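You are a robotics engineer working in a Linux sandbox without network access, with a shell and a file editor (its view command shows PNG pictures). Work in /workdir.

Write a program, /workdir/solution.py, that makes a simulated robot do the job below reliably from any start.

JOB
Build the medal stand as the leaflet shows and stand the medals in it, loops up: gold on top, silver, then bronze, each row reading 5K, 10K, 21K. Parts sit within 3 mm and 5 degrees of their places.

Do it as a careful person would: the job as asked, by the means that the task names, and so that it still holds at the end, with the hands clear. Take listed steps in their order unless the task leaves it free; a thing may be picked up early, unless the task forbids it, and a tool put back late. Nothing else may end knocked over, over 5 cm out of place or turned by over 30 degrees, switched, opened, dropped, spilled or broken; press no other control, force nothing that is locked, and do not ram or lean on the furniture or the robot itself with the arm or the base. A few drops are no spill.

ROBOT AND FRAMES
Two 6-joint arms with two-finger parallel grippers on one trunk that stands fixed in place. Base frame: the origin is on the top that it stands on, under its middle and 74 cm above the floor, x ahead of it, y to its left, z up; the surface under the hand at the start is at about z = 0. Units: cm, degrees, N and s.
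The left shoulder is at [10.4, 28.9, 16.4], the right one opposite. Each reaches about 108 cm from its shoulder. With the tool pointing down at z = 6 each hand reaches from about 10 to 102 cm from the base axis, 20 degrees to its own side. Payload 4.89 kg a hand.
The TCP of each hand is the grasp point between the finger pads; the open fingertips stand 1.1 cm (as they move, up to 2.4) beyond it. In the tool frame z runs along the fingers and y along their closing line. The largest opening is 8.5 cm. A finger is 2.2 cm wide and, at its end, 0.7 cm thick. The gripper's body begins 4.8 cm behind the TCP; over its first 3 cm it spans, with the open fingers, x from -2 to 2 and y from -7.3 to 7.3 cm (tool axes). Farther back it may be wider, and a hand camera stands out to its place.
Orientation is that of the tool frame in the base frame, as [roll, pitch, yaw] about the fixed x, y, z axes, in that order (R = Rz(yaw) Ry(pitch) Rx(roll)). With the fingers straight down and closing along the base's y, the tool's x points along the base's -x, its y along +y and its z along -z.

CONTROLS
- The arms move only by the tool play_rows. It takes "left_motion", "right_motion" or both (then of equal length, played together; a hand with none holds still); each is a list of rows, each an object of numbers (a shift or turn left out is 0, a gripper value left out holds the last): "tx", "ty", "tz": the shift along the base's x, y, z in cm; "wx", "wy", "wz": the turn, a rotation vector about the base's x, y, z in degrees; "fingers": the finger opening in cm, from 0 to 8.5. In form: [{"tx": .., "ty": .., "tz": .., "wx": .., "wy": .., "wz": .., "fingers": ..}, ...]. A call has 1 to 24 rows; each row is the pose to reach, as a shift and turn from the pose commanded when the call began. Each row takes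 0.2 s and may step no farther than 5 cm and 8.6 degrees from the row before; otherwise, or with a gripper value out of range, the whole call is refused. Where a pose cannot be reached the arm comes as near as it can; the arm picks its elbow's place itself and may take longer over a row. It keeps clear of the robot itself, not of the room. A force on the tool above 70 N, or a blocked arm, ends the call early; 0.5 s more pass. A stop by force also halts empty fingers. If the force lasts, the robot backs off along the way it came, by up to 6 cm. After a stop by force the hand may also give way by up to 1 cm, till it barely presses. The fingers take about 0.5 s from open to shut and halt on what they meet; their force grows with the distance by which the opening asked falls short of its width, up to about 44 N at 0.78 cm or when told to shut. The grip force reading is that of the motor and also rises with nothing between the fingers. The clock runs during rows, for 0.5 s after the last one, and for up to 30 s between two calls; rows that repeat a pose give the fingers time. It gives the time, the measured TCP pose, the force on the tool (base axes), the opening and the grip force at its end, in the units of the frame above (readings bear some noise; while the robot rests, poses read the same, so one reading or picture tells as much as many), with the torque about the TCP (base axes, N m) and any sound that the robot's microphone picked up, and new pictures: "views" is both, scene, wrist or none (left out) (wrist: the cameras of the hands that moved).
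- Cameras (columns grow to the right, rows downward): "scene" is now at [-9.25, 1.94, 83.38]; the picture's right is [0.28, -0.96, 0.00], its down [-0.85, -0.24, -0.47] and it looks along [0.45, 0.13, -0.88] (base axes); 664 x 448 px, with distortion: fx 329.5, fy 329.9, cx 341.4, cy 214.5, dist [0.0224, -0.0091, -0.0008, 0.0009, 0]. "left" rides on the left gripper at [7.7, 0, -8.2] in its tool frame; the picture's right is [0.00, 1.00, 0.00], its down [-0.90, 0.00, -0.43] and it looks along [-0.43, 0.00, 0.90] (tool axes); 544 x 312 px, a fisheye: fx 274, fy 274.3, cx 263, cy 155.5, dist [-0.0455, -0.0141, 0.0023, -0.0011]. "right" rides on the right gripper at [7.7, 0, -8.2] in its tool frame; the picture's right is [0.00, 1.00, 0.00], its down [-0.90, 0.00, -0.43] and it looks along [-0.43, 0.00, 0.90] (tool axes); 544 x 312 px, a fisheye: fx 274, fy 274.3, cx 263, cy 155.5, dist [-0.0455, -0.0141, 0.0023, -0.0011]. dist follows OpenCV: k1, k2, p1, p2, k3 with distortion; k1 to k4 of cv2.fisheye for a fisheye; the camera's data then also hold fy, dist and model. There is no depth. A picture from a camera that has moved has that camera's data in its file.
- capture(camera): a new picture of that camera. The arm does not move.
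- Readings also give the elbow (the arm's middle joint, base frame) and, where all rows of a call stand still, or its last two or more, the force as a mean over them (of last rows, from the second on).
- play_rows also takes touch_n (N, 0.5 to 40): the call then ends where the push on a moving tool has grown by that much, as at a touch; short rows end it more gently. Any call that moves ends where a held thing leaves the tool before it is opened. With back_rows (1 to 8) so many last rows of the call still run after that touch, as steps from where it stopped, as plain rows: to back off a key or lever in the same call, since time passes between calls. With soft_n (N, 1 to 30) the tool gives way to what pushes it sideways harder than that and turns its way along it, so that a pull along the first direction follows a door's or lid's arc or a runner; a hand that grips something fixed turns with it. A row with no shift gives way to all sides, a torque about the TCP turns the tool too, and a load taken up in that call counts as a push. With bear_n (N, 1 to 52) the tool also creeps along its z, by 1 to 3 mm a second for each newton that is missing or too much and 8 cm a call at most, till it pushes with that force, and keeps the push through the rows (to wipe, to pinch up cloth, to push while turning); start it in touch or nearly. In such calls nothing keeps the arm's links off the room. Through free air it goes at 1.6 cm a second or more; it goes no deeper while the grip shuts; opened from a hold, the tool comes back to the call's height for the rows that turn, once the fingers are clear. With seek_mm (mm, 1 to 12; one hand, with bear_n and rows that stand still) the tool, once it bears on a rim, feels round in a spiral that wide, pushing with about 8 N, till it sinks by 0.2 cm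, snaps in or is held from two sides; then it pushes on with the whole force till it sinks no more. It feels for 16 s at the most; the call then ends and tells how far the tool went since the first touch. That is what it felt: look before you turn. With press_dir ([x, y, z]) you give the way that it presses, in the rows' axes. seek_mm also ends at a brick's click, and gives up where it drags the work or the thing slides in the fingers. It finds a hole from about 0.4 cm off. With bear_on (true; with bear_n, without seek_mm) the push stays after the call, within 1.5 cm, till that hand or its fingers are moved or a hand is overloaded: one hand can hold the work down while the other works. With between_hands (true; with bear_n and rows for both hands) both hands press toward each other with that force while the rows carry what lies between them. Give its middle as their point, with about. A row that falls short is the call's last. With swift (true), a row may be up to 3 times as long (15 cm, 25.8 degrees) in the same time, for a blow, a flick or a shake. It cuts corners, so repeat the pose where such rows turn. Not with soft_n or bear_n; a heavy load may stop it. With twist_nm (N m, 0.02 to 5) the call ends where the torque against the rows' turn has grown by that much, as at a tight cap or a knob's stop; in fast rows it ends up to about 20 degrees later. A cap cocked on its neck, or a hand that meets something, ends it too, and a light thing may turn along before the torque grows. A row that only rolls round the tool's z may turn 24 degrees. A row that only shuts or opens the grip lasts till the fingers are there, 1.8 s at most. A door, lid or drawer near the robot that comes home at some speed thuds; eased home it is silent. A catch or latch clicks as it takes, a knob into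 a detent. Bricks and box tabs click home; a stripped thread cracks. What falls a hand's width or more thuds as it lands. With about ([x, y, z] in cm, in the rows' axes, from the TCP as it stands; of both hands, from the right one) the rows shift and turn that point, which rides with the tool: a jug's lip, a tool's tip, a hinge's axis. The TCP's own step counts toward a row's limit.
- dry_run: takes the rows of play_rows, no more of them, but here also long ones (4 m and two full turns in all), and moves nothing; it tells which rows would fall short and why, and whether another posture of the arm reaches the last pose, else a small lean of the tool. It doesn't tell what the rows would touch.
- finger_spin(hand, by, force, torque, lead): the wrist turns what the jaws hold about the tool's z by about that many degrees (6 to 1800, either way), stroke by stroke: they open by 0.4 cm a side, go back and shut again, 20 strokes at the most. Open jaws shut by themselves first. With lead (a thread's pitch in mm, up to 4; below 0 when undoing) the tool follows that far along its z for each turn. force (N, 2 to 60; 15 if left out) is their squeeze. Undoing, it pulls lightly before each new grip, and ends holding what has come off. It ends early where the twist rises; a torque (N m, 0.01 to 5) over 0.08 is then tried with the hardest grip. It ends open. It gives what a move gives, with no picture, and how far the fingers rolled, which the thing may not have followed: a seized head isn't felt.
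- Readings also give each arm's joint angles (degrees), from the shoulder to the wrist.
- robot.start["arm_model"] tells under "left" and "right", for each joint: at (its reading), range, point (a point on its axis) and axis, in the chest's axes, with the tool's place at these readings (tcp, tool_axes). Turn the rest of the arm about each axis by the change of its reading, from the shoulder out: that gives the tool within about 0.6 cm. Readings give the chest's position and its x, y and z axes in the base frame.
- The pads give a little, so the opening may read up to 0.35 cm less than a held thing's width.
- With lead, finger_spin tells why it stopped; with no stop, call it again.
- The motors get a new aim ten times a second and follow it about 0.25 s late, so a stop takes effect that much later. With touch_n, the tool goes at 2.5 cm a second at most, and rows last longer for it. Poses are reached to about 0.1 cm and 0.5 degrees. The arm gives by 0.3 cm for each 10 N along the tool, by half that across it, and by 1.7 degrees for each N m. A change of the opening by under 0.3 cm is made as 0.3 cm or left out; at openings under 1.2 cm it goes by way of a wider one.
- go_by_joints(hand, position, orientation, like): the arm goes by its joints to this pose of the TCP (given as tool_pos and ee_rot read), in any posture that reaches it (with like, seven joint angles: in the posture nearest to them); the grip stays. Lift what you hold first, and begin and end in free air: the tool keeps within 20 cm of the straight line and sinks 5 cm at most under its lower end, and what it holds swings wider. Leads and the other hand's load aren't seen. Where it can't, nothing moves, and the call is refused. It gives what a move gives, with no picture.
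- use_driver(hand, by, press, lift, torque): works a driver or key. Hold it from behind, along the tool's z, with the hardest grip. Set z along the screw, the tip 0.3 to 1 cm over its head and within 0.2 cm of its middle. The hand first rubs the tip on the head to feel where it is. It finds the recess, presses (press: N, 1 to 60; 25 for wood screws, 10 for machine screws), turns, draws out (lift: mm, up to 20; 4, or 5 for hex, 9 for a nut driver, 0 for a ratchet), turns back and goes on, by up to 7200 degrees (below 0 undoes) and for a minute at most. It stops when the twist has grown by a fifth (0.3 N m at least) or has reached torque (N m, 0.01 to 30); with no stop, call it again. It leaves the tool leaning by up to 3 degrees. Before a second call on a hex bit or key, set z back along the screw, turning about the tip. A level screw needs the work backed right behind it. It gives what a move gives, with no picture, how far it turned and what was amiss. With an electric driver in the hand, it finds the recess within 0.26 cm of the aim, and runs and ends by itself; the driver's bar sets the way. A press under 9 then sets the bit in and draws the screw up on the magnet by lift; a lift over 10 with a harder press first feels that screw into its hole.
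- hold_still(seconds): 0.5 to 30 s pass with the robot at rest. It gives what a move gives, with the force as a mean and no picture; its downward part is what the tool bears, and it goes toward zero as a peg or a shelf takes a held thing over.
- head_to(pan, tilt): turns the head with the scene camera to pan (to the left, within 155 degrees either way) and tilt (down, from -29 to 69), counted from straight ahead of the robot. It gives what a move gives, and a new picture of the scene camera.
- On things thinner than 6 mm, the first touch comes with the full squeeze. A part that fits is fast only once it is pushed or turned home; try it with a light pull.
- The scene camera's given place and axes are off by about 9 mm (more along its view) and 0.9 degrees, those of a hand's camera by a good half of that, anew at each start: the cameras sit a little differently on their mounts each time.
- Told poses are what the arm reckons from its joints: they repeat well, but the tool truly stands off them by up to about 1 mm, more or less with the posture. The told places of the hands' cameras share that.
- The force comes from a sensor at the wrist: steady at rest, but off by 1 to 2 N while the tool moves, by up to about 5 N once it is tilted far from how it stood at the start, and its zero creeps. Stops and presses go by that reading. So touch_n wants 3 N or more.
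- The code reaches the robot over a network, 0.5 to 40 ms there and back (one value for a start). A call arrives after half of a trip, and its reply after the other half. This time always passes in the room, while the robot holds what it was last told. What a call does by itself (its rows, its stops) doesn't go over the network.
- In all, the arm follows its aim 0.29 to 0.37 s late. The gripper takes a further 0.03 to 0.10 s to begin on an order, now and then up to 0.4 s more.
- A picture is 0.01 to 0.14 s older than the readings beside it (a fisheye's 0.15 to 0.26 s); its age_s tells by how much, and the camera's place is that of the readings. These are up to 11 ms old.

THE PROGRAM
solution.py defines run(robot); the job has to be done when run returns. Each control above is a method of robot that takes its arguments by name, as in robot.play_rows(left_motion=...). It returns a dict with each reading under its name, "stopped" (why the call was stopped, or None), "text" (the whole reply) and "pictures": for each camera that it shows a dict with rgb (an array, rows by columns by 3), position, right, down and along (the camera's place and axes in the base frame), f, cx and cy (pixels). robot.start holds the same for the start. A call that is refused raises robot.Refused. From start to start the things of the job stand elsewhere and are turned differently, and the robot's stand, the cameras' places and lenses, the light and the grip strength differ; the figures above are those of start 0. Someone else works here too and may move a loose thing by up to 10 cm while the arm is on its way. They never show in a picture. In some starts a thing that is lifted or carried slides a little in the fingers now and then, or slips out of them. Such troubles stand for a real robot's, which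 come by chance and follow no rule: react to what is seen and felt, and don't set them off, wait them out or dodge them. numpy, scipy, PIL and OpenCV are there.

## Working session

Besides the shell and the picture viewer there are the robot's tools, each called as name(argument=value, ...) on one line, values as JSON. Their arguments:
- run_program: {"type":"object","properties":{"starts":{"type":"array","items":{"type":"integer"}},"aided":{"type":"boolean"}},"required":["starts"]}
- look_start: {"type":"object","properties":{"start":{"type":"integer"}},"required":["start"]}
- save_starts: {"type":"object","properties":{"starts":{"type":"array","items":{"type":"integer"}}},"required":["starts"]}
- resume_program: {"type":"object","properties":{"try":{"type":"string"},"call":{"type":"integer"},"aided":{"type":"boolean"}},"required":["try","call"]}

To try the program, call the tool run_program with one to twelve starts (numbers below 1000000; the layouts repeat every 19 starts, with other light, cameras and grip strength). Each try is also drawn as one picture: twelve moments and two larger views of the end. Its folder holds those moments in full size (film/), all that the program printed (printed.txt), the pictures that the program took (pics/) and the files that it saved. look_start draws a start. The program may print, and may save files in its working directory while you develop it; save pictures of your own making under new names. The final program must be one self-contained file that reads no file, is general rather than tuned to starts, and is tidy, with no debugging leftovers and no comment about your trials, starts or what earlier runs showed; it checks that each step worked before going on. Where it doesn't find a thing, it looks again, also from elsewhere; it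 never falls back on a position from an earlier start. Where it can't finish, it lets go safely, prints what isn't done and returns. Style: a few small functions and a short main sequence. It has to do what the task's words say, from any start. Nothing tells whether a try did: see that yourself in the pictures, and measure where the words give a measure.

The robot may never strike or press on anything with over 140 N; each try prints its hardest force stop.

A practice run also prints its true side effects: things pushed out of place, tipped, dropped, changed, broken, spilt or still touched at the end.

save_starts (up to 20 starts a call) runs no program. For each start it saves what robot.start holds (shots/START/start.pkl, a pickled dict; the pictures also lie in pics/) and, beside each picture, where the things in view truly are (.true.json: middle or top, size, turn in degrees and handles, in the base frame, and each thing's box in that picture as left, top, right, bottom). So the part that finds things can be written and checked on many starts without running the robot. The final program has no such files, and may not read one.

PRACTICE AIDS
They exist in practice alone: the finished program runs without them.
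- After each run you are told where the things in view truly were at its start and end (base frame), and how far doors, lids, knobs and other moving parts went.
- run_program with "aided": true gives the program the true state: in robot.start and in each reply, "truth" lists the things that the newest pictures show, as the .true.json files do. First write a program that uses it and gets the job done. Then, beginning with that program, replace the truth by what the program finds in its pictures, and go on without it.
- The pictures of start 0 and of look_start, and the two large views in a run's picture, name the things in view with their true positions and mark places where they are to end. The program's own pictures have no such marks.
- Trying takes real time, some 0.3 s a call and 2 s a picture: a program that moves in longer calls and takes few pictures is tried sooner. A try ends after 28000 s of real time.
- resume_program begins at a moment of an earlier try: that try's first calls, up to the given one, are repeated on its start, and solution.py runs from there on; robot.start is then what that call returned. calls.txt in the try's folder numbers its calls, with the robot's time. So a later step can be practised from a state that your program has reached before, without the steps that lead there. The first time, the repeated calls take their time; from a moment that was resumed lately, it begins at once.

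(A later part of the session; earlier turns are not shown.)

run_program(starts=[1,5,15,8,9,17,3,18])

```text
start 1: the program ran to its end; ended at 1250 s after 624 calls; force stops 0; side effects: none; picture: runs/013_start1/film.png
truly, at the start (base frame, cm): medal stand base middle [15.3, 17.2, 1.0], turned 0.0 degrees; stepped side middle [24.1, 38.3, 6.1], turned -83.0 degrees; stepped side middle [24.8, 33.4, 6.1], turned -83.0 degrees; slotted rail middle [33.0, 72.4, 1.4], turned -167.0 degrees; slotted rail middle [29.3, 51.3, 1.4], turned 178.0 degrees; slotted rail middle [20.5, 63.1, 1.4], turned 0.0 degrees; title plate middle [9.6, -10.7, 2.3], turned -93.0 degrees; round bronze medal middle [19.6, -11.1, 3.5], turned -93.0 degrees; six sided bronze medal middle [24.3, -17.8, 3.4], turned -93.0 degrees; square bronze medal middle [14.9, -4.5, 3.3], turned -93.0 degrees; round silver medal middle [24.9, -5.0, 3.5], turned -93.0 degrees; six sided silver medal middle [14.3, -17.3, 3.4], turned -93.0 degrees; square silver medal middle [19.9, -4.7, 3.3], turned -93.0 degrees; round gold medal middle [14.6, -10.9, 3.5], turned -93.0 degrees; six sided gold medal middle [19.3, -17.5, 3.4], turned -93.0 degrees; square gold medal middle [24.6, -11.4, 3.3], turned -93.0 degrees
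truly, at the end (base frame, cm): medal stand base middle [15.2, 17.3, 1.0], turned -1.0 degrees; stepped side middle [4.3, 19.0, 6.1], turned -1.0 degrees; stepped side middle [26.3, 18.7, 6.1], turned -1.0 degrees; slotted rail middle [15.2, 13.8, 5.1], turned 179.0 degrees; slotted rail middle [15.3, 23.9, 11.1], turned 179.0 degrees; slotted rail middle [15.2, 18.9, 8.1], turned -1.0 degrees; title plate middle [15.1, 8.9, 2.7], turned -1.0 degrees; round bronze medal middle [8.8, 13.9, 7.9], turned -1.0 degrees; six sided bronze medal middle [15.3, 13.8, 7.8], turned -1.0 degrees; square bronze medal middle [21.6, 13.8, 7.7], turned -1.0 degrees; round silver medal middle [8.9, 19.0, 10.9], turned -1.0 degrees; six sided silver medal middle [15.2, 18.8, 10.8], turned -1.0 degrees; square silver medal middle [21.6, 18.8, 10.7], turned -1.0 degrees; round gold medal middle [9.0, 23.9, 13.9], turned 0.0 degrees; six sided gold medal middle [15.3, 23.9, 13.8], turned -1.0 degrees; square gold medal middle [21.7, 23.8, 13.7], turned -1.0 degrees

start 5: the program ran to its end; ended at 313 s after 134 calls; force stops 0; side effects: none; picture: runs/013_start5/film.png
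truly, at the start (base frame, cm): medal stand base middle [18.8, 17.1, 1.0], turned -4.0 degrees; stepped side middle [29.5, 44.5, 6.1], turned -87.0 degrees; stepped side middle [29.8, 39.5, 6.1], turned -87.0 degrees; slotted rail middle [35.0, 51.4, 1.4], turned 0.0 degrees; slotted rail middle [44.9, 56.7, 1.4], turned 3.0 degrees; slotted rail middle [51.3, 66.4, 1.4], turned 177.0 degrees; title plate middle [26.4, -8.5, 2.3], turned -112.0 degrees; round bronze medal middle [35.7, -12.2, 3.5], turned -112.0 degrees; six sided bronze medal middle [37.9, -20.0, 3.4], turned -112.0 degrees; square bronze medal middle [33.5, -4.4, 3.3], turned -112.0 degrees; round silver medal middle [42.7, -8.2, 3.5], turned -112.0 degrees; six sided silver medal middle [28.7, -16.3, 3.4], turned -112.0 degrees; square silver medal middle [38.1, -6.3, 3.3], turned -112.0 degrees; round gold medal middle [31.1, -10.3, 3.5], turned -112.0 degrees; six sided gold medal middle [33.3, -18.1, 3.4], turned -112.0 degrees; square gold medal middle [40.3, -14.1, 3.3], turned -112.0 degrees
truly, at the end (base frame, cm): medal stand base middle [18.8, 17.1, 1.0], turned -4.0 degrees; stepped side middle [29.4, 44.5, 6.1], turned -87.0 degrees; stepped side middle [29.8, 39.5, 6.1], turned -87.0 degrees; slotted rail middle [46.0, -23.0, 1.4], turned 60.0 degrees; slotted rail middle [16.0, -13.0, 1.4], turned 90.0 degrees; slotted rail middle [41.0, 17.0, 1.4], turned 90.0 degrees; title plate middle [26.4, -8.5, 2.3], turned -112.0 degrees; round bronze medal middle [35.7, -12.2, 3.5], turned -112.0 degrees; six sided bronze medal middle [37.9, -20.0, 3.4], turned -112.0 degrees; square bronze medal middle [33.5, -4.4, 3.3], turned -112.0 degrees; round silver medal middle [42.7, -8.2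, 3.5], turned -112.0 degrees; six sided silver medal middle [28.7, -16.3, 3.4], turned -112.0 degrees; square silver medal middle [38.1, -6.3, 3.3], turned -112.0 degrees; round gold medal middle [31.1, -10.3, 3.5], turned -112.0 degrees; six sided gold medal middle [33.3, -18.1, 3.4], turned -112.0 degrees; square gold medal middle [40.3, -14.1, 3.3], turned -112.0 degrees

start 15: the program ran to its end; ended at 1671 s after 833 calls; force stops 0; side effects: none; picture: runs/013_start15/film.png
truly, at the start (base frame, cm): medal stand base middle [28.9, -5.9, 1.0], turned -83.0 degrees; stepped side middle [29.0, 20.2, 6.1], turned -90.0 degrees; stepped side middle [28.9, 15.2, 6.1], turned -90.0 degrees; slotted rail middle [16.7, 27.1, 1.4], turned 1.0 degrees; slotted rail middle [38.2, 34.9, 1.4], turned -2.0 degrees; title plate middle [18.1, -35.6, 2.3], turned -92.0 degrees; round bronze medal middle [28.1, -35.9, 3.5], turned -92.0 degrees; six sided bronze medal middle [32.9, -42.5, 3.4], turned -92.0 degrees; square bronze medal middle [23.3, -29.4, 3.3], turned -92.0 degrees; round silver medal middle [33.3, -29.7, 3.5], turned -92.0 degrees; six sided silver medal middle [22.9, -42.2, 3.4], turned -92.0 degrees; square silver medal middle [28.3, -29.5, 3.3], turned -92.0 degrees; round gold medal middle [23.1, -35.8, 3.5], turned -92.0 degrees; six sided gold medal middle [27.9, -42.3, 3.4], turned -92.0 degrees; square gold medal middle [33.1, -36.1, 3.3], turned -92.0 degrees; leaflet middle [58.3, -14.5, 13.3], turned -86.0 degrees
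truly, at the end (base frame, cm): medal stand base middle [29.1, -5.9, 1.0], turned -83.0 degrees; stepped side middle [29.2, 5.2, 6.1], turned -83.0 degrees; stepped side middle [31.8, -16.7, 6.1], turned -83.0 degrees; slotted rail middle [30.5, -5.7, 8.1], turned -83.0 degrees; slotted rail middle [25.5, -6.3, 5.1], turned 97.0 degrees; slotted rail middle [35.4, -5.2, 11.1], turned 97.0 degrees; title plate middle [20.6, -6.9, 2.7], turned 97.0 degrees; round bronze medal middle [28.1, -36.1, 3.5], turned -93.0 degrees; six sided bronze medal middle [32.9, -42.5, 3.4], turned -92.0 degrees; square bronze medal middle [23.3, -29.4, 3.3], turned -92.0 degrees; round silver medal middle [29.7, 0.6, 10.9], turned -84.0 degrees; six sided silver medal middle [30.5, -5.7, 10.8], turned -83.0 degrees; square silver medal middle [31.2, -12.1, 10.7], turned -84.0 degrees; round gold medal middle [34.7, 1.0, 13.9], turned -83.0 degrees; six sided gold medal middle [35.4, -5.2, 13.8], turned -84.0 degrees; square gold medal middle [36.1, -11.5, 13.7], turned -83.0 degrees

start 8: the program ran to its end; ended at 1082 s after 576 calls; force stops 0; side effects: none; picture: runs/013_start8/film.png
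truly, at the start (base frame, cm): medal stand base middle [32.2, 3.1, 1.0], turned -174.0 degrees; stepped side middle [35.0, 26.4, 6.1], turned -95.0 degrees; stepped side middle [34.5, 21.4, 6.1], turned -95.0 degrees; slotted rail middle [39.9, 32.7, 1.4], turned -1.0 degrees; slotted rail middle [34.5, 43.0, 1.4], turned 6.0 degrees; slotted rail middle [39.7, 55.5, 1.4], turned -177.0 degrees; title plate middle [24.2, -28.9, 2.3], turned -117.0 degrees; round bronze medal middle [33.2, -33.4, 3.5], turned -117.0 degrees; six sided bronze medal middle [34.7, -41.3, 3.4], turned -117.0 degrees; square bronze medal middle [31.6, -25.4, 3.3], turned -117.0 degrees; round silver medal middle [40.5, -29.9, 3.5], turned -117.0 degrees; six sided silver medal middle [25.8, -36.8, 3.4], turned -117.0 degrees; square silver medal middle [36.0, -27.7, 3.3], turned -117.0 degrees; round gold medal middle [28.7, -31.1, 3.5], turned -117.0 degrees; six sided gold medal middle [30.3, -39.1, 3.4], turned -117.0 degrees; square gold medal middle [37.6, -35.6, 3.3], turned -117.0 degrees
truly, at the end (base frame, cm): medal stand base middle [32.2, 3.3, 1.0], turned -174.0 degrees; stepped side middle [43.3, 3.0, 6.1], turned -174.0 degrees; stepped side middle [21.4, 0.7, 6.1], turned -174.0 degrees; slotted rail middle [32.9, -3.1, 11.1], turned -174.0 degrees; slotted rail middle [32.3, 1.9, 8.1], turned -174.0 degrees; slotted rail middle [31.8, 6.8, 5.1], turned 6.0 degrees; title plate middle [31.3, 11.8, 2.7], turned -174.0 degrees; round bronze medal middle [38.2, 7.6, 7.9], turned -174.0 degrees; six sided bronze medal middle [31.8, 6.9, 7.8], turned -174.0 degrees; square bronze medal middle [25.4, 6.2, 7.7], turned -174.0 degrees; round silver medal middle [38.7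, 2.6, 10.9], turned 6.0 degrees; six sided silver medal middle [32.3, 1.9, 10.8], turned -174.0 degrees; square silver medal middle [25.9, 1.3, 10.7], turned -174.0 degrees; round gold medal middle [39.2, -2.4, 13.9], turned -174.0 degrees; six sided gold medal middle [32.9, -3.1, 13.8], turned -174.0 degrees; square gold medal middle [26.5, -3.7, 13.7], turned -174.0 degrees

start 9: the program ran to its end; ended at 764 s after 416 calls; force stops 0; side effects: none; picture: runs/013_start9/film.png
truly, at the start (base frame, cm): medal stand base middle [22.9, -6.2, 1.0], turned -6.0 degrees; stepped side middle [22.5, 21.4, 6.1], turned -52.0 degrees; stepped side middle [25.6, 17.4, 6.1], turned -52.0 degrees; slotted rail middle [39.9, 32.4, 1.4], turned 3.0 degrees; slotted rail middle [35.3, 38.8, 1.4], turned -2.0 degrees; slotted rail middle [32.3, 48.5, 1.4], turned -167.0 degrees; title plate middle [19.9, -30.0, 2.3], turned -94.0 degrees; round bronze medal middle [29.9, -30.7, 3.5], turned -94.0 degrees; six sided bronze medal middle [34.4, -37.4, 3.4], turned -94.0 degrees; square bronze medal middle [25.3, -23.9, 3.3], turned -94.0 degrees; round silver medal middle [35.3, -24.6, 3.5], turned -94.0 degrees; six sided silver medal middle [24.5, -36.7, 3.4], turned -94.0 degrees; square silver medal middle [30.3, -24.3, 3.3], turned -94.0 degrees; round gold medal middle [24.9, -30.3, 3.5], turned -94.0 degrees; six sided gold medal middle [29.5, -37.0, 3.4], turned -94.0 degrees; square gold medal middle [34.9, -31.0, 3.3], turned -94.0 degrees
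truly, at the end (base frame, cm): medal stand base middle [22.9, -6.2, 1.0], turned -6.0 degrees; stepped side middle [12.1, -3.6, 6.1], turned -5.0 degrees; stepped side middle [34.0, -5.7, 6.1], turned -5.0 degrees; slotted rail middle [22.6, -9.7, 5.1], turned -5.0 degrees; slotted rail middle [23.0, -4.7, 8.1], turned -5.0 degrees; slotted rail middle [23.5, 0.3, 11.1], turned 174.0 degrees; title plate middle [22.0, -14.6, 2.7], turned -5.0 degrees; round bronze medal middle [16.2, -9.1, 7.9], turned -5.0 degrees; six sided bronze medal middle [22.6, -9.7, 7.8], turned -6.0 degrees; square bronze medal middle [28.9, -10.3, 7.7], turned -5.0 degrees; round silver medal middle [16.7, -4.2, 10.9], turned -6.0 degrees; six sided silver medal middle [23.0, -4.8, 10.8], turned -5.0 degrees; square silver medal middle [29.4, -5.4, 10.7], turned -5.0 degrees; round gold medal middle [17.1, 0.9, 13.9], turned -6.0 degrees; six sided gold medal middle [23.3, 0.3, 13.8], turned -5.0 degrees; square gold medal middle [30.0, -0.4, 13.7], turned -5.0 degrees

start 17: the program ran to its end; ended at 827 s after 415 calls; force stops 0; side effects: none; picture: runs/013_start17/film.png
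truly, at the start (base frame, cm): medal stand base middle [33.8, -8.8, 1.0], turned 91.0 degrees; stepped side middle [33.5, 15.0, 6.1], turned -90.0 degrees; stepped side middle [33.5, 10.0, 6.1], turned -90.0 degrees; slotted rail middle [56.3, 17.0, 1.4], turned -159.0 degrees; slotted rail middle [45.9, 28.2, 1.4], turned -1.0 degrees; slotted rail middle [29.1, 40.1, 1.4], turned 17.0 degrees; title plate middle [23.7, -43.9, 2.3], turned -74.0 degrees; round bronze medal middle [33.4, -41.2, 3.5], turned -74.0 degrees; six sided bronze medal middle [39.9, -45.9, 3.4], turned -74.0 degrees; square bronze medal middle [26.8, -36.4, 3.3], turned -74.0 degrees; round silver medal middle [36.4, -33.6, 3.5], turned -74.0 degrees; six sided silver medal middle [30.3, -48.7, 3.4], turned -74.0 degrees; square silver medal middle [31.6, -35.0, 3.3], turned -74.0 degrees; round gold medal middle [28.5, -42.5, 3.5], turned -74.0 degrees; six sided gold medal middle [35.1, -47.3, 3.4], turned -74.0 degrees; square gold medal middle [38.2, -39.8, 3.3], turned -74.0 degrees
truly, at the end (base frame, cm): medal stand base middle [33.8, -8.8, 1.0], turned 91.0 degrees; stepped side middle [32.5, -19.9, 6.1], turned 91.0 degrees; stepped side middle [32.0, 2.1, 6.1], turned 91.0 degrees; slotted rail middle [37.3, -8.8, 5.1], turned -88.0 degrees; slotted rail middle [32.3, -8.9, 8.1], turned 91.0 degrees; slotted rail middle [27.2, -8.9, 11.1], turned 91.0 degrees; title plate middle [42.3, -8.6, 2.7], turned 91.0 degrees; round bronze medal middle [37.4, -15.3, 7.9], turned 91.0 degrees; six sided bronze medal middle [37.3, -8.8, 7.8], turned 91.0 degrees; square bronze medal middle [37.1, -2.4, 7.7], turned 92.0 degrees; round silver medal middle [32.4, -15.3, 10.9], turned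 91.0 degrees; six sided silver medal middle [32.2, -8.9, 10.8], turned 91.0 degrees; square silver medal middle [32.1, -2.5, 10.7], turned 92.0 degrees; round gold medal middle [27.4, -15.5, 13.9], turned 91.0 degrees; six sided gold medal middle [27.2, -9.0, 13.8], turned 91.0 degrees; square gold medal middle [27.1, -2.6, 13.7], turned 91.0 degrees

start 3: the program ran to its end; ended at 821 s after 411 calls; force stops 0; side effects: none; picture: runs/013_start3/film.png
truly, at the start (base frame, cm): medal stand base middle [30.6, -7.0, 1.0], turned -179.0 degrees; stepped side middle [28.1, 17.0, 6.1], turned -88.0 degrees; stepped side middle [28.3, 12.0, 6.1], turned -88.0 degrees; slotted rail middle [44.4, 44.3, 1.4], turned -153.0 degrees; slotted rail middle [50.1, 33.8, 1.4], turned 2.0 degrees; slotted rail middle [44.6, 26.5, 1.4], turned 4.0 degrees; title plate middle [21.8, -43.4, 2.3], turned -81.0 degrees; round bronze medal middle [31.7, -41.9, 3.5], turned -81.0 degrees; six sided bronze medal middle [37.6, -47.5, 3.4], turned -81.0 degrees; square bronze medal middle [25.8, -36.3, 3.3], turned -81.0 degrees; round silver medal middle [35.7, -34.8, 3.5], turned -81.0 degrees; six sided silver medal middle [27.7, -49.0, 3.4], turned -81.0 degrees; square silver medal middle [30.8, -35.6, 3.3], turned -81.0 degrees; round gold medal middle [26.8, -42.7, 3.5], turned -81.0 degrees; six sided gold medal middle [32.7, -48.3, 3.4], turned -81.0 degrees; square gold medal middle [36.7, -41.2, 3.3], turned -81.0 degrees
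truly, at the end (base frame, cm): medal stand base middle [30.6, -7.0, 1.0], turned -179.0 degrees; stepped side middle [41.7, -8.4, 6.1], turned -179.0 degrees; stepped side middle [19.7, -8.6, 6.1], turned -179.0 degrees; slotted rail middle [30.7, -8.5, 8.1], turned 1.0 degrees; slotted rail middle [30.6, -3.5, 5.1], turned -179.0 degrees; slotted rail middle [30.8, -13.5, 11.1], turned -180.0 degrees; title plate middle [30.6, 1.6, 2.7], turned -179.0 degrees; round bronze medal middle [37.0, -3.4, 7.9], turned -179.0 degrees; six sided bronze medal middle [30.7, -3.5, 7.8], turned -179.0 degrees; square bronze medal middle [24.4, -3.6, 7.7], turned -180.0 degrees; round silver medal middle [37.0, -8.4, 10.9], turned -179.0 degrees; six sided silver medal middle [30.7, -8.5, 10.8], turned -179.0 degrees; square silver medal middle [24.4, -8.5, 10.7], turned -179.0 degrees; round gold medal middle [37.2, -13.5, 13.9], turned -180.0 degrees; six sided gold medal middle [30.8, -13.5, 13.8], turned -180.0 degrees; square gold medal middle [24.4, -13.5, 13.7], turned -179.0 degrees

start 18: the program ran to its end; ended at 1039 s after 518 calls; force stops 0; side effects: none; picture: runs/013_start18/film.png
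truly, at the start (base frame, cm): medal stand base middle [34.9, -2.7, 1.0], turned 100.0 degrees; stepped side middle [23.9, 27.3, 6.1], turned -112.0 degrees; stepped side middle [22.0, 22.6, 6.1], turned -112.0 degrees; slotted rail middle [30.9, 56.1, 1.4], turned -4.0 degrees; slotted rail middle [51.2, 35.4, 1.4], turned -20.0 degrees; slotted rail middle [37.7, 47.3, 1.4], turned 1.0 degrees; title plate middle [17.6, -31.4, 2.3], turned -96.0 degrees; round bronze medal middle [27.5, -32.4, 3.5], turned -96.0 degrees; six sided bronze medal middle [31.9, -39.2, 3.4], turned -96.0 degrees; square bronze medal middle [23.2, -25.5, 3.3], turned -96.0 degrees; round silver medal middle [33.2, -26.5, 3.5], turned -96.0 degrees; six sided silver medal middle [21.9, -38.2, 3.4], turned -96.0 degrees; square silver medal middle [28.2, -26.0, 3.3], turned -96.0 degrees; round gold medal middle [22.6, -31.9, 3.5], turned -96.0 degrees; six sided gold medal middle [26.9, -38.7, 3.4], turned -96.0 degrees; square gold medal middle [32.5, -32.9, 3.3], turned -96.0 degrees
truly, at the end (base frame, cm): medal stand base middle [34.9, -2.7, 1.0], turned 100.0 degrees; stepped side middle [35.4, -13.8, 6.1], turned 100.0 degrees; stepped side middle [31.5, 7.9, 6.1], turned 100.0 degrees; slotted rail middle [38.4, -2.1, 5.1], turned -80.0 degrees; slotted rail middle [33.5, -3.0, 8.1], turned -80.0 degrees; slotted rail middle [28.5, -3.8, 11.1], turned -80.0 degrees; title plate middle [43.2, -1.1, 2.7], turned 100.0 degrees; round bronze medal middle [39.5, -8.3, 7.9], turned 100.0 degrees; six sided bronze medal middle [38.4, -1.9, 7.8], turned 100.0 degrees; square bronze medal middle [37.3, 4.3, 7.7], turned 100.0 degrees; round silver medal middle [34.6, -9.1, 10.9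], turned 100.0 degrees; six sided silver medal middle [33.5, -3.0, 10.8], turned 100.0 degrees; square silver medal middle [32.3, 3.3, 10.7], turned 101.0 degrees; round gold medal middle [29.7, -10.1, 13.9], turned 100.0 degrees; six sided gold medal middle [28.5, -3.9, 13.8], turned 100.0 degrees; square gold medal middle [27.4, 2.5, 13.7], turned 100.0 degrees
```

```bash
cd /workdir && python3 dev/sm.py 013 200
```

```text
== 013_start1 lllrrrrrrrrrrrrrrrllr
134 side right [ 0. -0. 0.] 1.2 0
148 hook True -0.16 -0.03 0.38 [-0.3 -0.3 -0.2]
149 hook True -0.16 -0.03 0.36 [-0. -0.3 0.2]
150 hook True -0.16 -0.03 0.38 [ 0.1 -0.1 0.1]
151 hook True -0.16 -0.03 0.39 [-0.2 -0.1 0.1]
158 locate base 0.86 [15.2 17.2]
163 insert {(0, 0): 0.38}
166 hook True 0.16 0.02 0.38 [-0. -0.2 0. ]
167 hook True 0.16 0.02 0.38 [-0. -0.2 0. ]
168 hook True 0.16 0.02 0.36 [0.2 0. 0. ]
169 hook True 0.16 0.02 0.4 [-0. 0.5 0. ]
170 MISHAP the side did not go in
191 wide 4 [(0.86, [55.9, -27.6, 0.0]), (0.0, [4.2, 18.9, 1.0]), (0.0, [24.0, 38.3, 1.0]), (0.85, [55.9, -27.6, 0.0]), (0.86, [55.9, -27.6, 0.0]), (0.86, [55.9, -27.6, 0.0]), (0.86, [55.9, -27.6, 0.0]
204 close 4 0.89 [ 55.83 -27.62 5.04] [ 0. -0. 1.]
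286 rail right [ 0. -0. 0.] 2.6 0
299 slid -0.01
303 insert {(0, 0): 0.47, (-0.12, 0.0): 0.6, (0.12, 0.0): -0.01}
333 rail right [ 0. -0. 0.] 2.6 0
338 MISHAP the rail did not go in
362 wide 3 [(0.95, [41.0, 37.2, 0.0]), (0.0, [15.4, 24.5, 10.2]), (0.94, [41.0, 37.2, 0.0]), (0.95, [41.0, 37.2, 0.0]), (0.94, [41.0, 37.2, 0.0]), (0.94, [41.0, 37.2, 0.0]), (0.94, [41.0, 37.2, 0.0])]
373 close 2 0.93 [40.99 37.17 1.4 ] [ 0. -0. 1.]
376 rail right [ 0. -0. 0.] 2.6 0
380 MISHAP the rail did not go in
404 wide 3 [(0.95, [41.0, 37.1, 0.0]), (0.07, [16.0, 24.0, 9.4]), (0.95, [41.0, 37.1, 0.0]), (0.95, [41.0, 37.1, 0.0]), (0.95, [41.0, 37.1, 0.0]), (0.95, [41.0, 37.1, 0.0]), (0.95, [41.0, 37.1, 0.0])]
415 close 2 0.92 [41.01 37.14 1.41] [ 0. -0. 1.]
== 013_start15 llrrlllrllllllll
73 side left [ 0. -0. 180.] 1.2 0
86 hook True 0.13 -0.01 0.32 [-0.2 0.2 -0. ]
87 hook True 0.13 -0.01 0.33 [ 0.2 -0. -0. ]
88 hook True 0.13 -0.01 0.32 [-0.3 -0. -0. ]
89 hook True 0.13 -0.01 0.32 [ 0.2 -0.2 -0. ]
97 locate base 0.82 [28.9 -5.9]
103 insert {(0, 0): 0.29}
106 hook False 0.35 -0.06 0.3 [ 0. -0.1 0. ]
107 hook False 0.35 -0.06 0.3 [ 0. -0.1 -0.1]
108 hook False 0.35 -0.06 0.32 [0.1 0.1 0.1]
109 hook False 0.35 -0.06 0.33 [-0.1 0.1 0.1]
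110 MISHAP the side did not go in
132 wide 5 [(0.86, [51.0, 19.0, 0.0]), (0.15, [28.9, 6.0, 2.0]), (0.38, [29.3, 20.4, 1.1]), (0.22, [49.4, 18.1, 5.9]), (0.87, [51.0, 19.0, 0.0]), (0.88, [51.0, 19.0, 0.0]), (0.87, [51.0, 19.0, 0.0]), 
146 close 4 0.87 [50.98 19.02 5.06] [-0. -0. 1.]
150 side left [ 0. -0. 0.] 1.2 0
162 hook True -0.01 -0.05 0.28 [-0.1 0.3 0. ]
163 hook True -0.01 -0.05 0.28 [ 0.3 -0.1 -0.1]
164 hook True -0.01 -0.05 0.27 [-0.2 -0.1 0. ]
165 hook True -0.01 -0.05 0.28 [ 0. -0.1 0. ]
173 locate base 0.89 [28.9 -6. ]
178 insert {(0, 0): 0.22}
181 hook False 0.35 -0.03 0.25 [ 0. -0.3 0.1]
182 hook False 0.35 -0.03 0.28 [0.1 0.2 0.1]
183 hook False 0.35 -0.03 0.22 [ 0. -0.4 0.1]
184 hook False 0.35 -0.03 0.26 [-0.1 0.5 -0.2]
185 MISHAP the side did not go in
207 wide 5 [(0.81, [51.1, 19.1, 0.0]), (0.16, [28.8, 4.9, 0.7]), (0.21, [28.8, 19.9, 2.5]), (0.82, [51.1, 19.1, 0.0]), (0.82, [51.1, 19.1, 0.0]), (0.82, [51.1, 19.1, 0.0]), (0.82, [51.1, 19.1, 0.0]), 
221 close 4 0.89 [51.12 19.05 5.08] [-0. -0. 1.]
277 title plate left [-19. 0. 179.] 0.4 0
286 look base 0.0 [ 0.05 0.01 -0.02]
289 MISHAP it slipped out of the fingers
293 check side False 0.87 [-0.18 0.11 0.15] [-1. 1.5 -0. ]
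314 wide 5 [(0.26, [28.6, -7.7, 16.8]), (0.0, [20.7, -6.9, 1.4]), (0.76, [18.1, -35.2, 0.8]), (0.8, [24.9, -7.8, 4.6]), (0.8, [24.9, -7.8, 4.6]), (0.81, [24.9, -7.8, 4.6]), (0.8, [24.9, -7.8, 4.6]), (
327 close 4 0.67 [24.97 -7.79 3.38] [-0. -0.13 0.99]
330 title plate left [ 0. -0. 0.] 0.4 0
342 slid 0.77
377 rail right [ 0. -0. 0.] 2.6 0
390 slid 0.63
541 bronze 5K medal left [ 0. -0. 0.] 0.4 0
548 MISHAP it slipped out of the fingers
574 wide 5 [(0.41, [28.7, -35.7, 17.5]), (0.0, [23.5, -0.5, 5.4]), (0.53, [27.9, -36.3, 0.7]), (0.48, [28.9, -16.9, 4.6]), (0.55, [23.0, -19.1, 5.8]), (0.54, [34.4, -17.5, 11.8]), (0.33, [23.0, -8.0, 
589 close 4 0.0 [ 25.28 -18.42 4.44] [-0.4 -0.79 -0.46]
602 close 4 0.49 [ 34.21 -16.27 8.34] [ 0.46 0.14 -0.88]
618 wide 5 [(0.0, [27.9, -34.1, 16.1]), (0.0, [25.6, 1.4, 6.5]), (0.0, [28.9, -34.2, 0.1]), (0.49, [28.2, -13.2, 9.0]), (0.45, [31.0, 8.6, 0.5]), (0.45, [69.9, 5.0, 13.2]), (0.51, [32.4, -8.1, 19.8]),
632 close 4 0.0 [31.84 -5.38 18.27] [ 0.84 0.04 -0.54]
646 close 4 0.0 [ 29.59 -12.12 12.09] [ 0.33 -0.83 0.44]
664 wide 5 [(0.43, [28.0, -36.0, 17.4]), (0.0, [24.6, -1.1, 4.7]), (0.54, [28.0, -36.2, 0.6]), (0.55, [31.5, -15.3, 7.2]), (0.55, [24.7, -19.5, 1.4]), (0.0, [50.2, -18.9, 10.5]), (0.0, [19.6, -11.9, 2
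678 close 4 0.31 [ 25.05 -18.26 3.04] [-0.23 0.2 0.95]
693 close 4 0.32 [ 29.67 -17.79 6.67] [ 0.98 -0.17 -0.09]
709 wide 5 [(0.0, [28.6, -34.7, 16.1]), (0.0, [25.2, 0.5, 5.0]), (0.0, [29.5, -33.8, 1.0]), (0.51, [29.7, 8.0, 2.4]), (0.0, [38.0, 2.5, 13.4]), (0.0, [44.7, 9.4, -7.5]), (0.0, [66.6, 7.5, -5.7]), (0.0
722 close 4 0.17 [31.69 7.18 4.04] [-0.74 -0.65 -0.13]
739 wide 5 [(0.0, [28.1, -36.3, 16.3]), (0.0, [25.1, 2.6, 5.4]), (0.26, [28.4, -36.0, 0.7]), (0.0, [47.4, -10.8, -2.3]), (0.0, [43.1, -18.5, -1.0]), (0.0, [22.7, -4.7, -13.4]), (0.0, [34.6, -15.4, 18.
759 wide 4 [(0.0, [28.2, -35.4, 16.6]), (0.0, [23.1, 1.3, 5.8]), (0.0, [28.1, -35.9, 0.7]), (0.32, [27.9, 13.9, 15.0]), (0.48, [23.0, 17.0, 10.5]), (0.0, [42.8, 15.1, 16.9]), (0.0, [48.5, 85.9, 9.3]),
774 close 4 0.0 [20.55 16.85 10.82] [-0.74 -0.63 -0.23]
798 wide 5 [(0.0, [29.2, -36.5, 16.6]), (0.0, [23.2, -1.1, 5.0]), (0.42, [27.9, -36.2, 0.8]), (0.5, [24.9, -16.6, 0.7]), (0.31, [32.9, -37.0, 25.8]), (0.0, [26.9, -4.8, 1.6]), (0.0, [20.0, -10.6, 0.5]
811 close 4 0.35 [ 25.48 -16.1 3.5 ] [-0.4 -0.13 0.91]
829 close 4 0.42 [ 28.18 -36.1 3.26] [-0. -0.05 1. ]
829 Stopped: the bronze 5K medal could not be got back. Not in place: bronze 5K medal, bronze 10K medal, bronze 21K medal
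! 289 heard: thud
! 289 stopped in row 6 (left hand): the held thing left the tool; the commanded pose is now the measured one
! 548 stopped in row 4 (left hand): the held thing left the tool; the commanded pose is now the measured one
== 013_start17 rrlllrrrrrrrrrl
129 title plate left [ 0. -12. 0.] 0.4 0
142 slid -0.02
148 insert {(0, 0): 0.75, (-0.12, 0.0): 0.79, (0.12, 0.0): 0.95, (0.0, -0.12): -0.03}
265 gold 21K medal right [ 0. -0. 0.] 0.4 0
278 slid 0.01
280 insert {(0, 0): 1.27, (-0.12, 0.0): 0.01}
== 013_start18 lllllllllllllllrl
117 title plate left [ 0. -0. 0.] 0.4 0
130 slid 0.05
142 insert {(0, 0): 1.05, (-0.12, 0.0): 1.04, (0.12, 0.0): 1.06, (0.0, -0.12): 0.28, (-0.12, -0.12): 1.04, (0.12, -0.12): 1.0, (0.0, -0.24): 0.07}
191 rail left [ 0. -0. 0.] 2.6 0
198 MISHAP it slipped out of the fingers
218 wide 4 [(0.06, [37.6, 48.1, 18.0]), (0.0, [28.5, -3.9, 9.7]), (0.87, [38.0, 51.9, 1.4]), (0.87, [38.0, 51.9, 1.4]), (0.87, [38.0, 51.9, 1.4]), (0.88, [38.0, 51.9, 1.3]), (0.87, [38.0, 51.9, 1.3])]
225 close 2 0.9 [37.72 53.29 1.34] [0. 1. 0.02]
228 rail left [-90. 0. 0.] 2.8 None
232 take -0.35 2.8
237 in hand 0.25 [0.02 0.03 0.02] [-0.4 -0.1 -0.9] [31. 0. 21.] [ 0. -0. 0.]
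289 gold 10K medal left [ 0. -0. 0.] 0.4 0
302 slid 0.27
357 silver 10K medal left [ 0. -0. 0.] 0.4 0
362 MISHAP it slipped out of the fingers
389 wide 5 [(0.39, [22.5, -37.5, 4.3]), (0.57, [33.9, -2.7, 7.4]), (0.72, [21.9, -38.2, 0.5]), (0.72, [21.9, -38.2, 0.5]), (0.52, [12.4, -27.5, 19.0]), (0.34, [39.3, -17.8, 26.3]), (0.58, [25.1, -40.8
399 close 3 0.76 [ 21.74 -38.16 3.33] [0.01 0.07 1. ]
! 198 stopped in row 5 (left hand): the held thing left the tool; the commanded pose is now the measured one
! 362 stopped in row 5 (left hand): the held thing left the tool; the commanded pose is now the measured one
== 013_start3 lllllllrrrrrrrl
139 rail left [ 0. -0. 0.] 2.6 0
152 slid -0.09
156 insert {(0, 0): 0.47, (-0.12, 0.0): 0.62, (0.12, 0.0): -0.09}
385 bronze 21K medal left [ 0. -0. 0.] 0.4 0
405 check bronze 5K medal False 0.74 [ 0.01 -0. -0.07] [ 0. 4.8 -0. ]
== 013_start5 lll
109 rail left [ 0. -0. 0.] 2.6 0
130 Stopped: no hand can take the side to its place. Not in place: side, side, title plate, rail, rail, rail, gold 5K medal, gold 10K medal, gold 21K medal, silver 5K medal, silver 10K medal, silver 2
== 013_start8 lllllllllllllllrr
72 side left [ 0. -0. 0.] 1.2 0
82 insert {(0, 0): 0.37}
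85 hook True -0.1 -0.02 0.48 [0. 0.2 0. ]
86 hook True -0.1 -0.02 0.48 [-0.1 -0.1 0. ]
87 hook True -0.1 -0.02 0.51 [ 0.1 -0.6 0. ]
88 hook True -0.1 -0.02 0.47 [ 0.2 0.4 -0.1]
95 locate base 0.88 [32.2 3.3]
100 insert {(0, 0): 0.39}
103 hook True -0.04 -0.0 0.48 [-0.2 0.2 -0.2]
104 hook True -0.04 -0.0 0.46 [ 0. -0.1 0.2]
105 hook True -0.04 -0.0 0.46 [ 0. -0.2 0.2]
106 hook True -0.04 -0.0 0.46 [ 0. 0.2 -0.2]
107 MISHAP the side did not go in
127 wide 5 [(0.86, [43.4, 2.6, 1.5]), (0.86, [43.4, 2.6, 1.5]), (0.22, [36.0, 27.7, 1.9]), (0.86, [43.4, 2.6, 1.5]), (0.86, [43.4, 2.6, 1.5]), (0.86, [43.4, 2.6, 1.5]), (0.87, [43.4, 2.6, 1.5]), (0.87
140 close 4 0.77 [43.35 2.88 6.55] [ 0.07 -0. 1. ]
165 side left [ 0. -0. 0.] 1.2 0
176 slid 2.32
186 insert {(0, 0): 0.82, (0.0, -0.12): 0.82, (0.0, 0.12): 0.81, (0.0, -0.24): 0.83, (0.0, 0.24): 0.83}
189 seek [0.47 0.09 0.97]
196 locate base 0.93 [32.2 3.4]
203 slid 0.92
208 hook False 0.39 -0.0 0.0 [-0. 0. -0.2]
213 check side False 0.67 [-0.24 0.19 0.29] [-1.8 2.2 0.2]
239 rail left [ 0. -0. 0.] 2.6 0
252 slid -0.07
268 insert {(0, 0): 0.4, (-0.12, 0.0): 0.45, (0.12, 0.0): 0.44, (0.0, -0.12): 0.54, (0.0, 0.12): 0.43, (-0.12, -0.12): 1.16, (0.12, -0.12): 0.49, (-0.12, 0.12): 0.48, (0.12, 0.12): 0.43}
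378 silver 5K medal left [ 0. -0. 0.] 0.4 0
385 MISHAP it slipped out of the fingers
408 wide 5 [(0.31, [40.4, -7.1, 24.9]), (0.0, [38.3, 2.0, 7.4]), (0.28, [39.3, -30.8, 0.5]), (0.84, [42.4, -10.4, 0.0]), (0.84, [42.4, -10.4, 0.0]), (0.84, [42.4, -10.4, 0.0]), (0.84, [42.4, -10.4, 0.
420 close 4 0.87 [41.37 -8.04 1.12] [ 0.03 -0.98 0.17]
423 silver 5K medal left [ 81. -47. 47.] 5 None
427 take -0.47 5.04
432 in hand 0.32 [-0.02 0.08 -0.22] [ 2.9 -4.1 1.3] [30. 0. 20.] [ 0. -0. 0.]
464 silver 10K medal left [ 0. -0. 0.] 0.4 0
477 slid 0.67
! 385 heard: thud
! 385 stopped in row 18 (left hand): the held thing left the tool; the commanded pose is now the measured one
== 013_start9 lllllllllllllll
71 side left [ 0. -0. 180.] 1.2 0
80 look base 0.76 [0.02 0.31 0.08]
94 side left [ 0. -0. 0.] 1.2 0
113 check side False 0.81 [-0.17 0.12 0.23] [-1.2 0.6 -0.2]
120 title plate left [ 0. -0. 0.] 0.4 0
133 slid 0.05
139 insert {(0, 0): 0.87, (-0.12, 0.0): 1.06, (0.12, 0.0): 0.87, (0.0, -0.12): 0.07}
188 rail left [ 0. 12. 0.] 2.6 0
201 slid -0.06
205 insert {(0, 0): 0.31, (-0.12, 0.0): 0.81, (0.12, 0.0): 0.23}
234 gold 10K medal left [ 0. -0. 0.] 0.4 0
247 slid -0.01
249 insert {(0, 0): 1.25, (-0.12, 0.0): 0.01}
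258 gold 21K medal left [ 0. -0. 0.] 0.4 0
271 slid 0.66
322 silver 21K medal left [ 0. -0. 0.] 0.4 0
334 slid 0.56
385 bronze 21K medal left [ 0. -0. 0.] 0.4 0
397 slid -0.07
405 insert {(0, 0): 1.19, (-0.12, 0.0): 1.21, (0.12, 0.0): 1.17, (0.0, -0.12): 1.33, (0.0, 0.12): -0.07}
```

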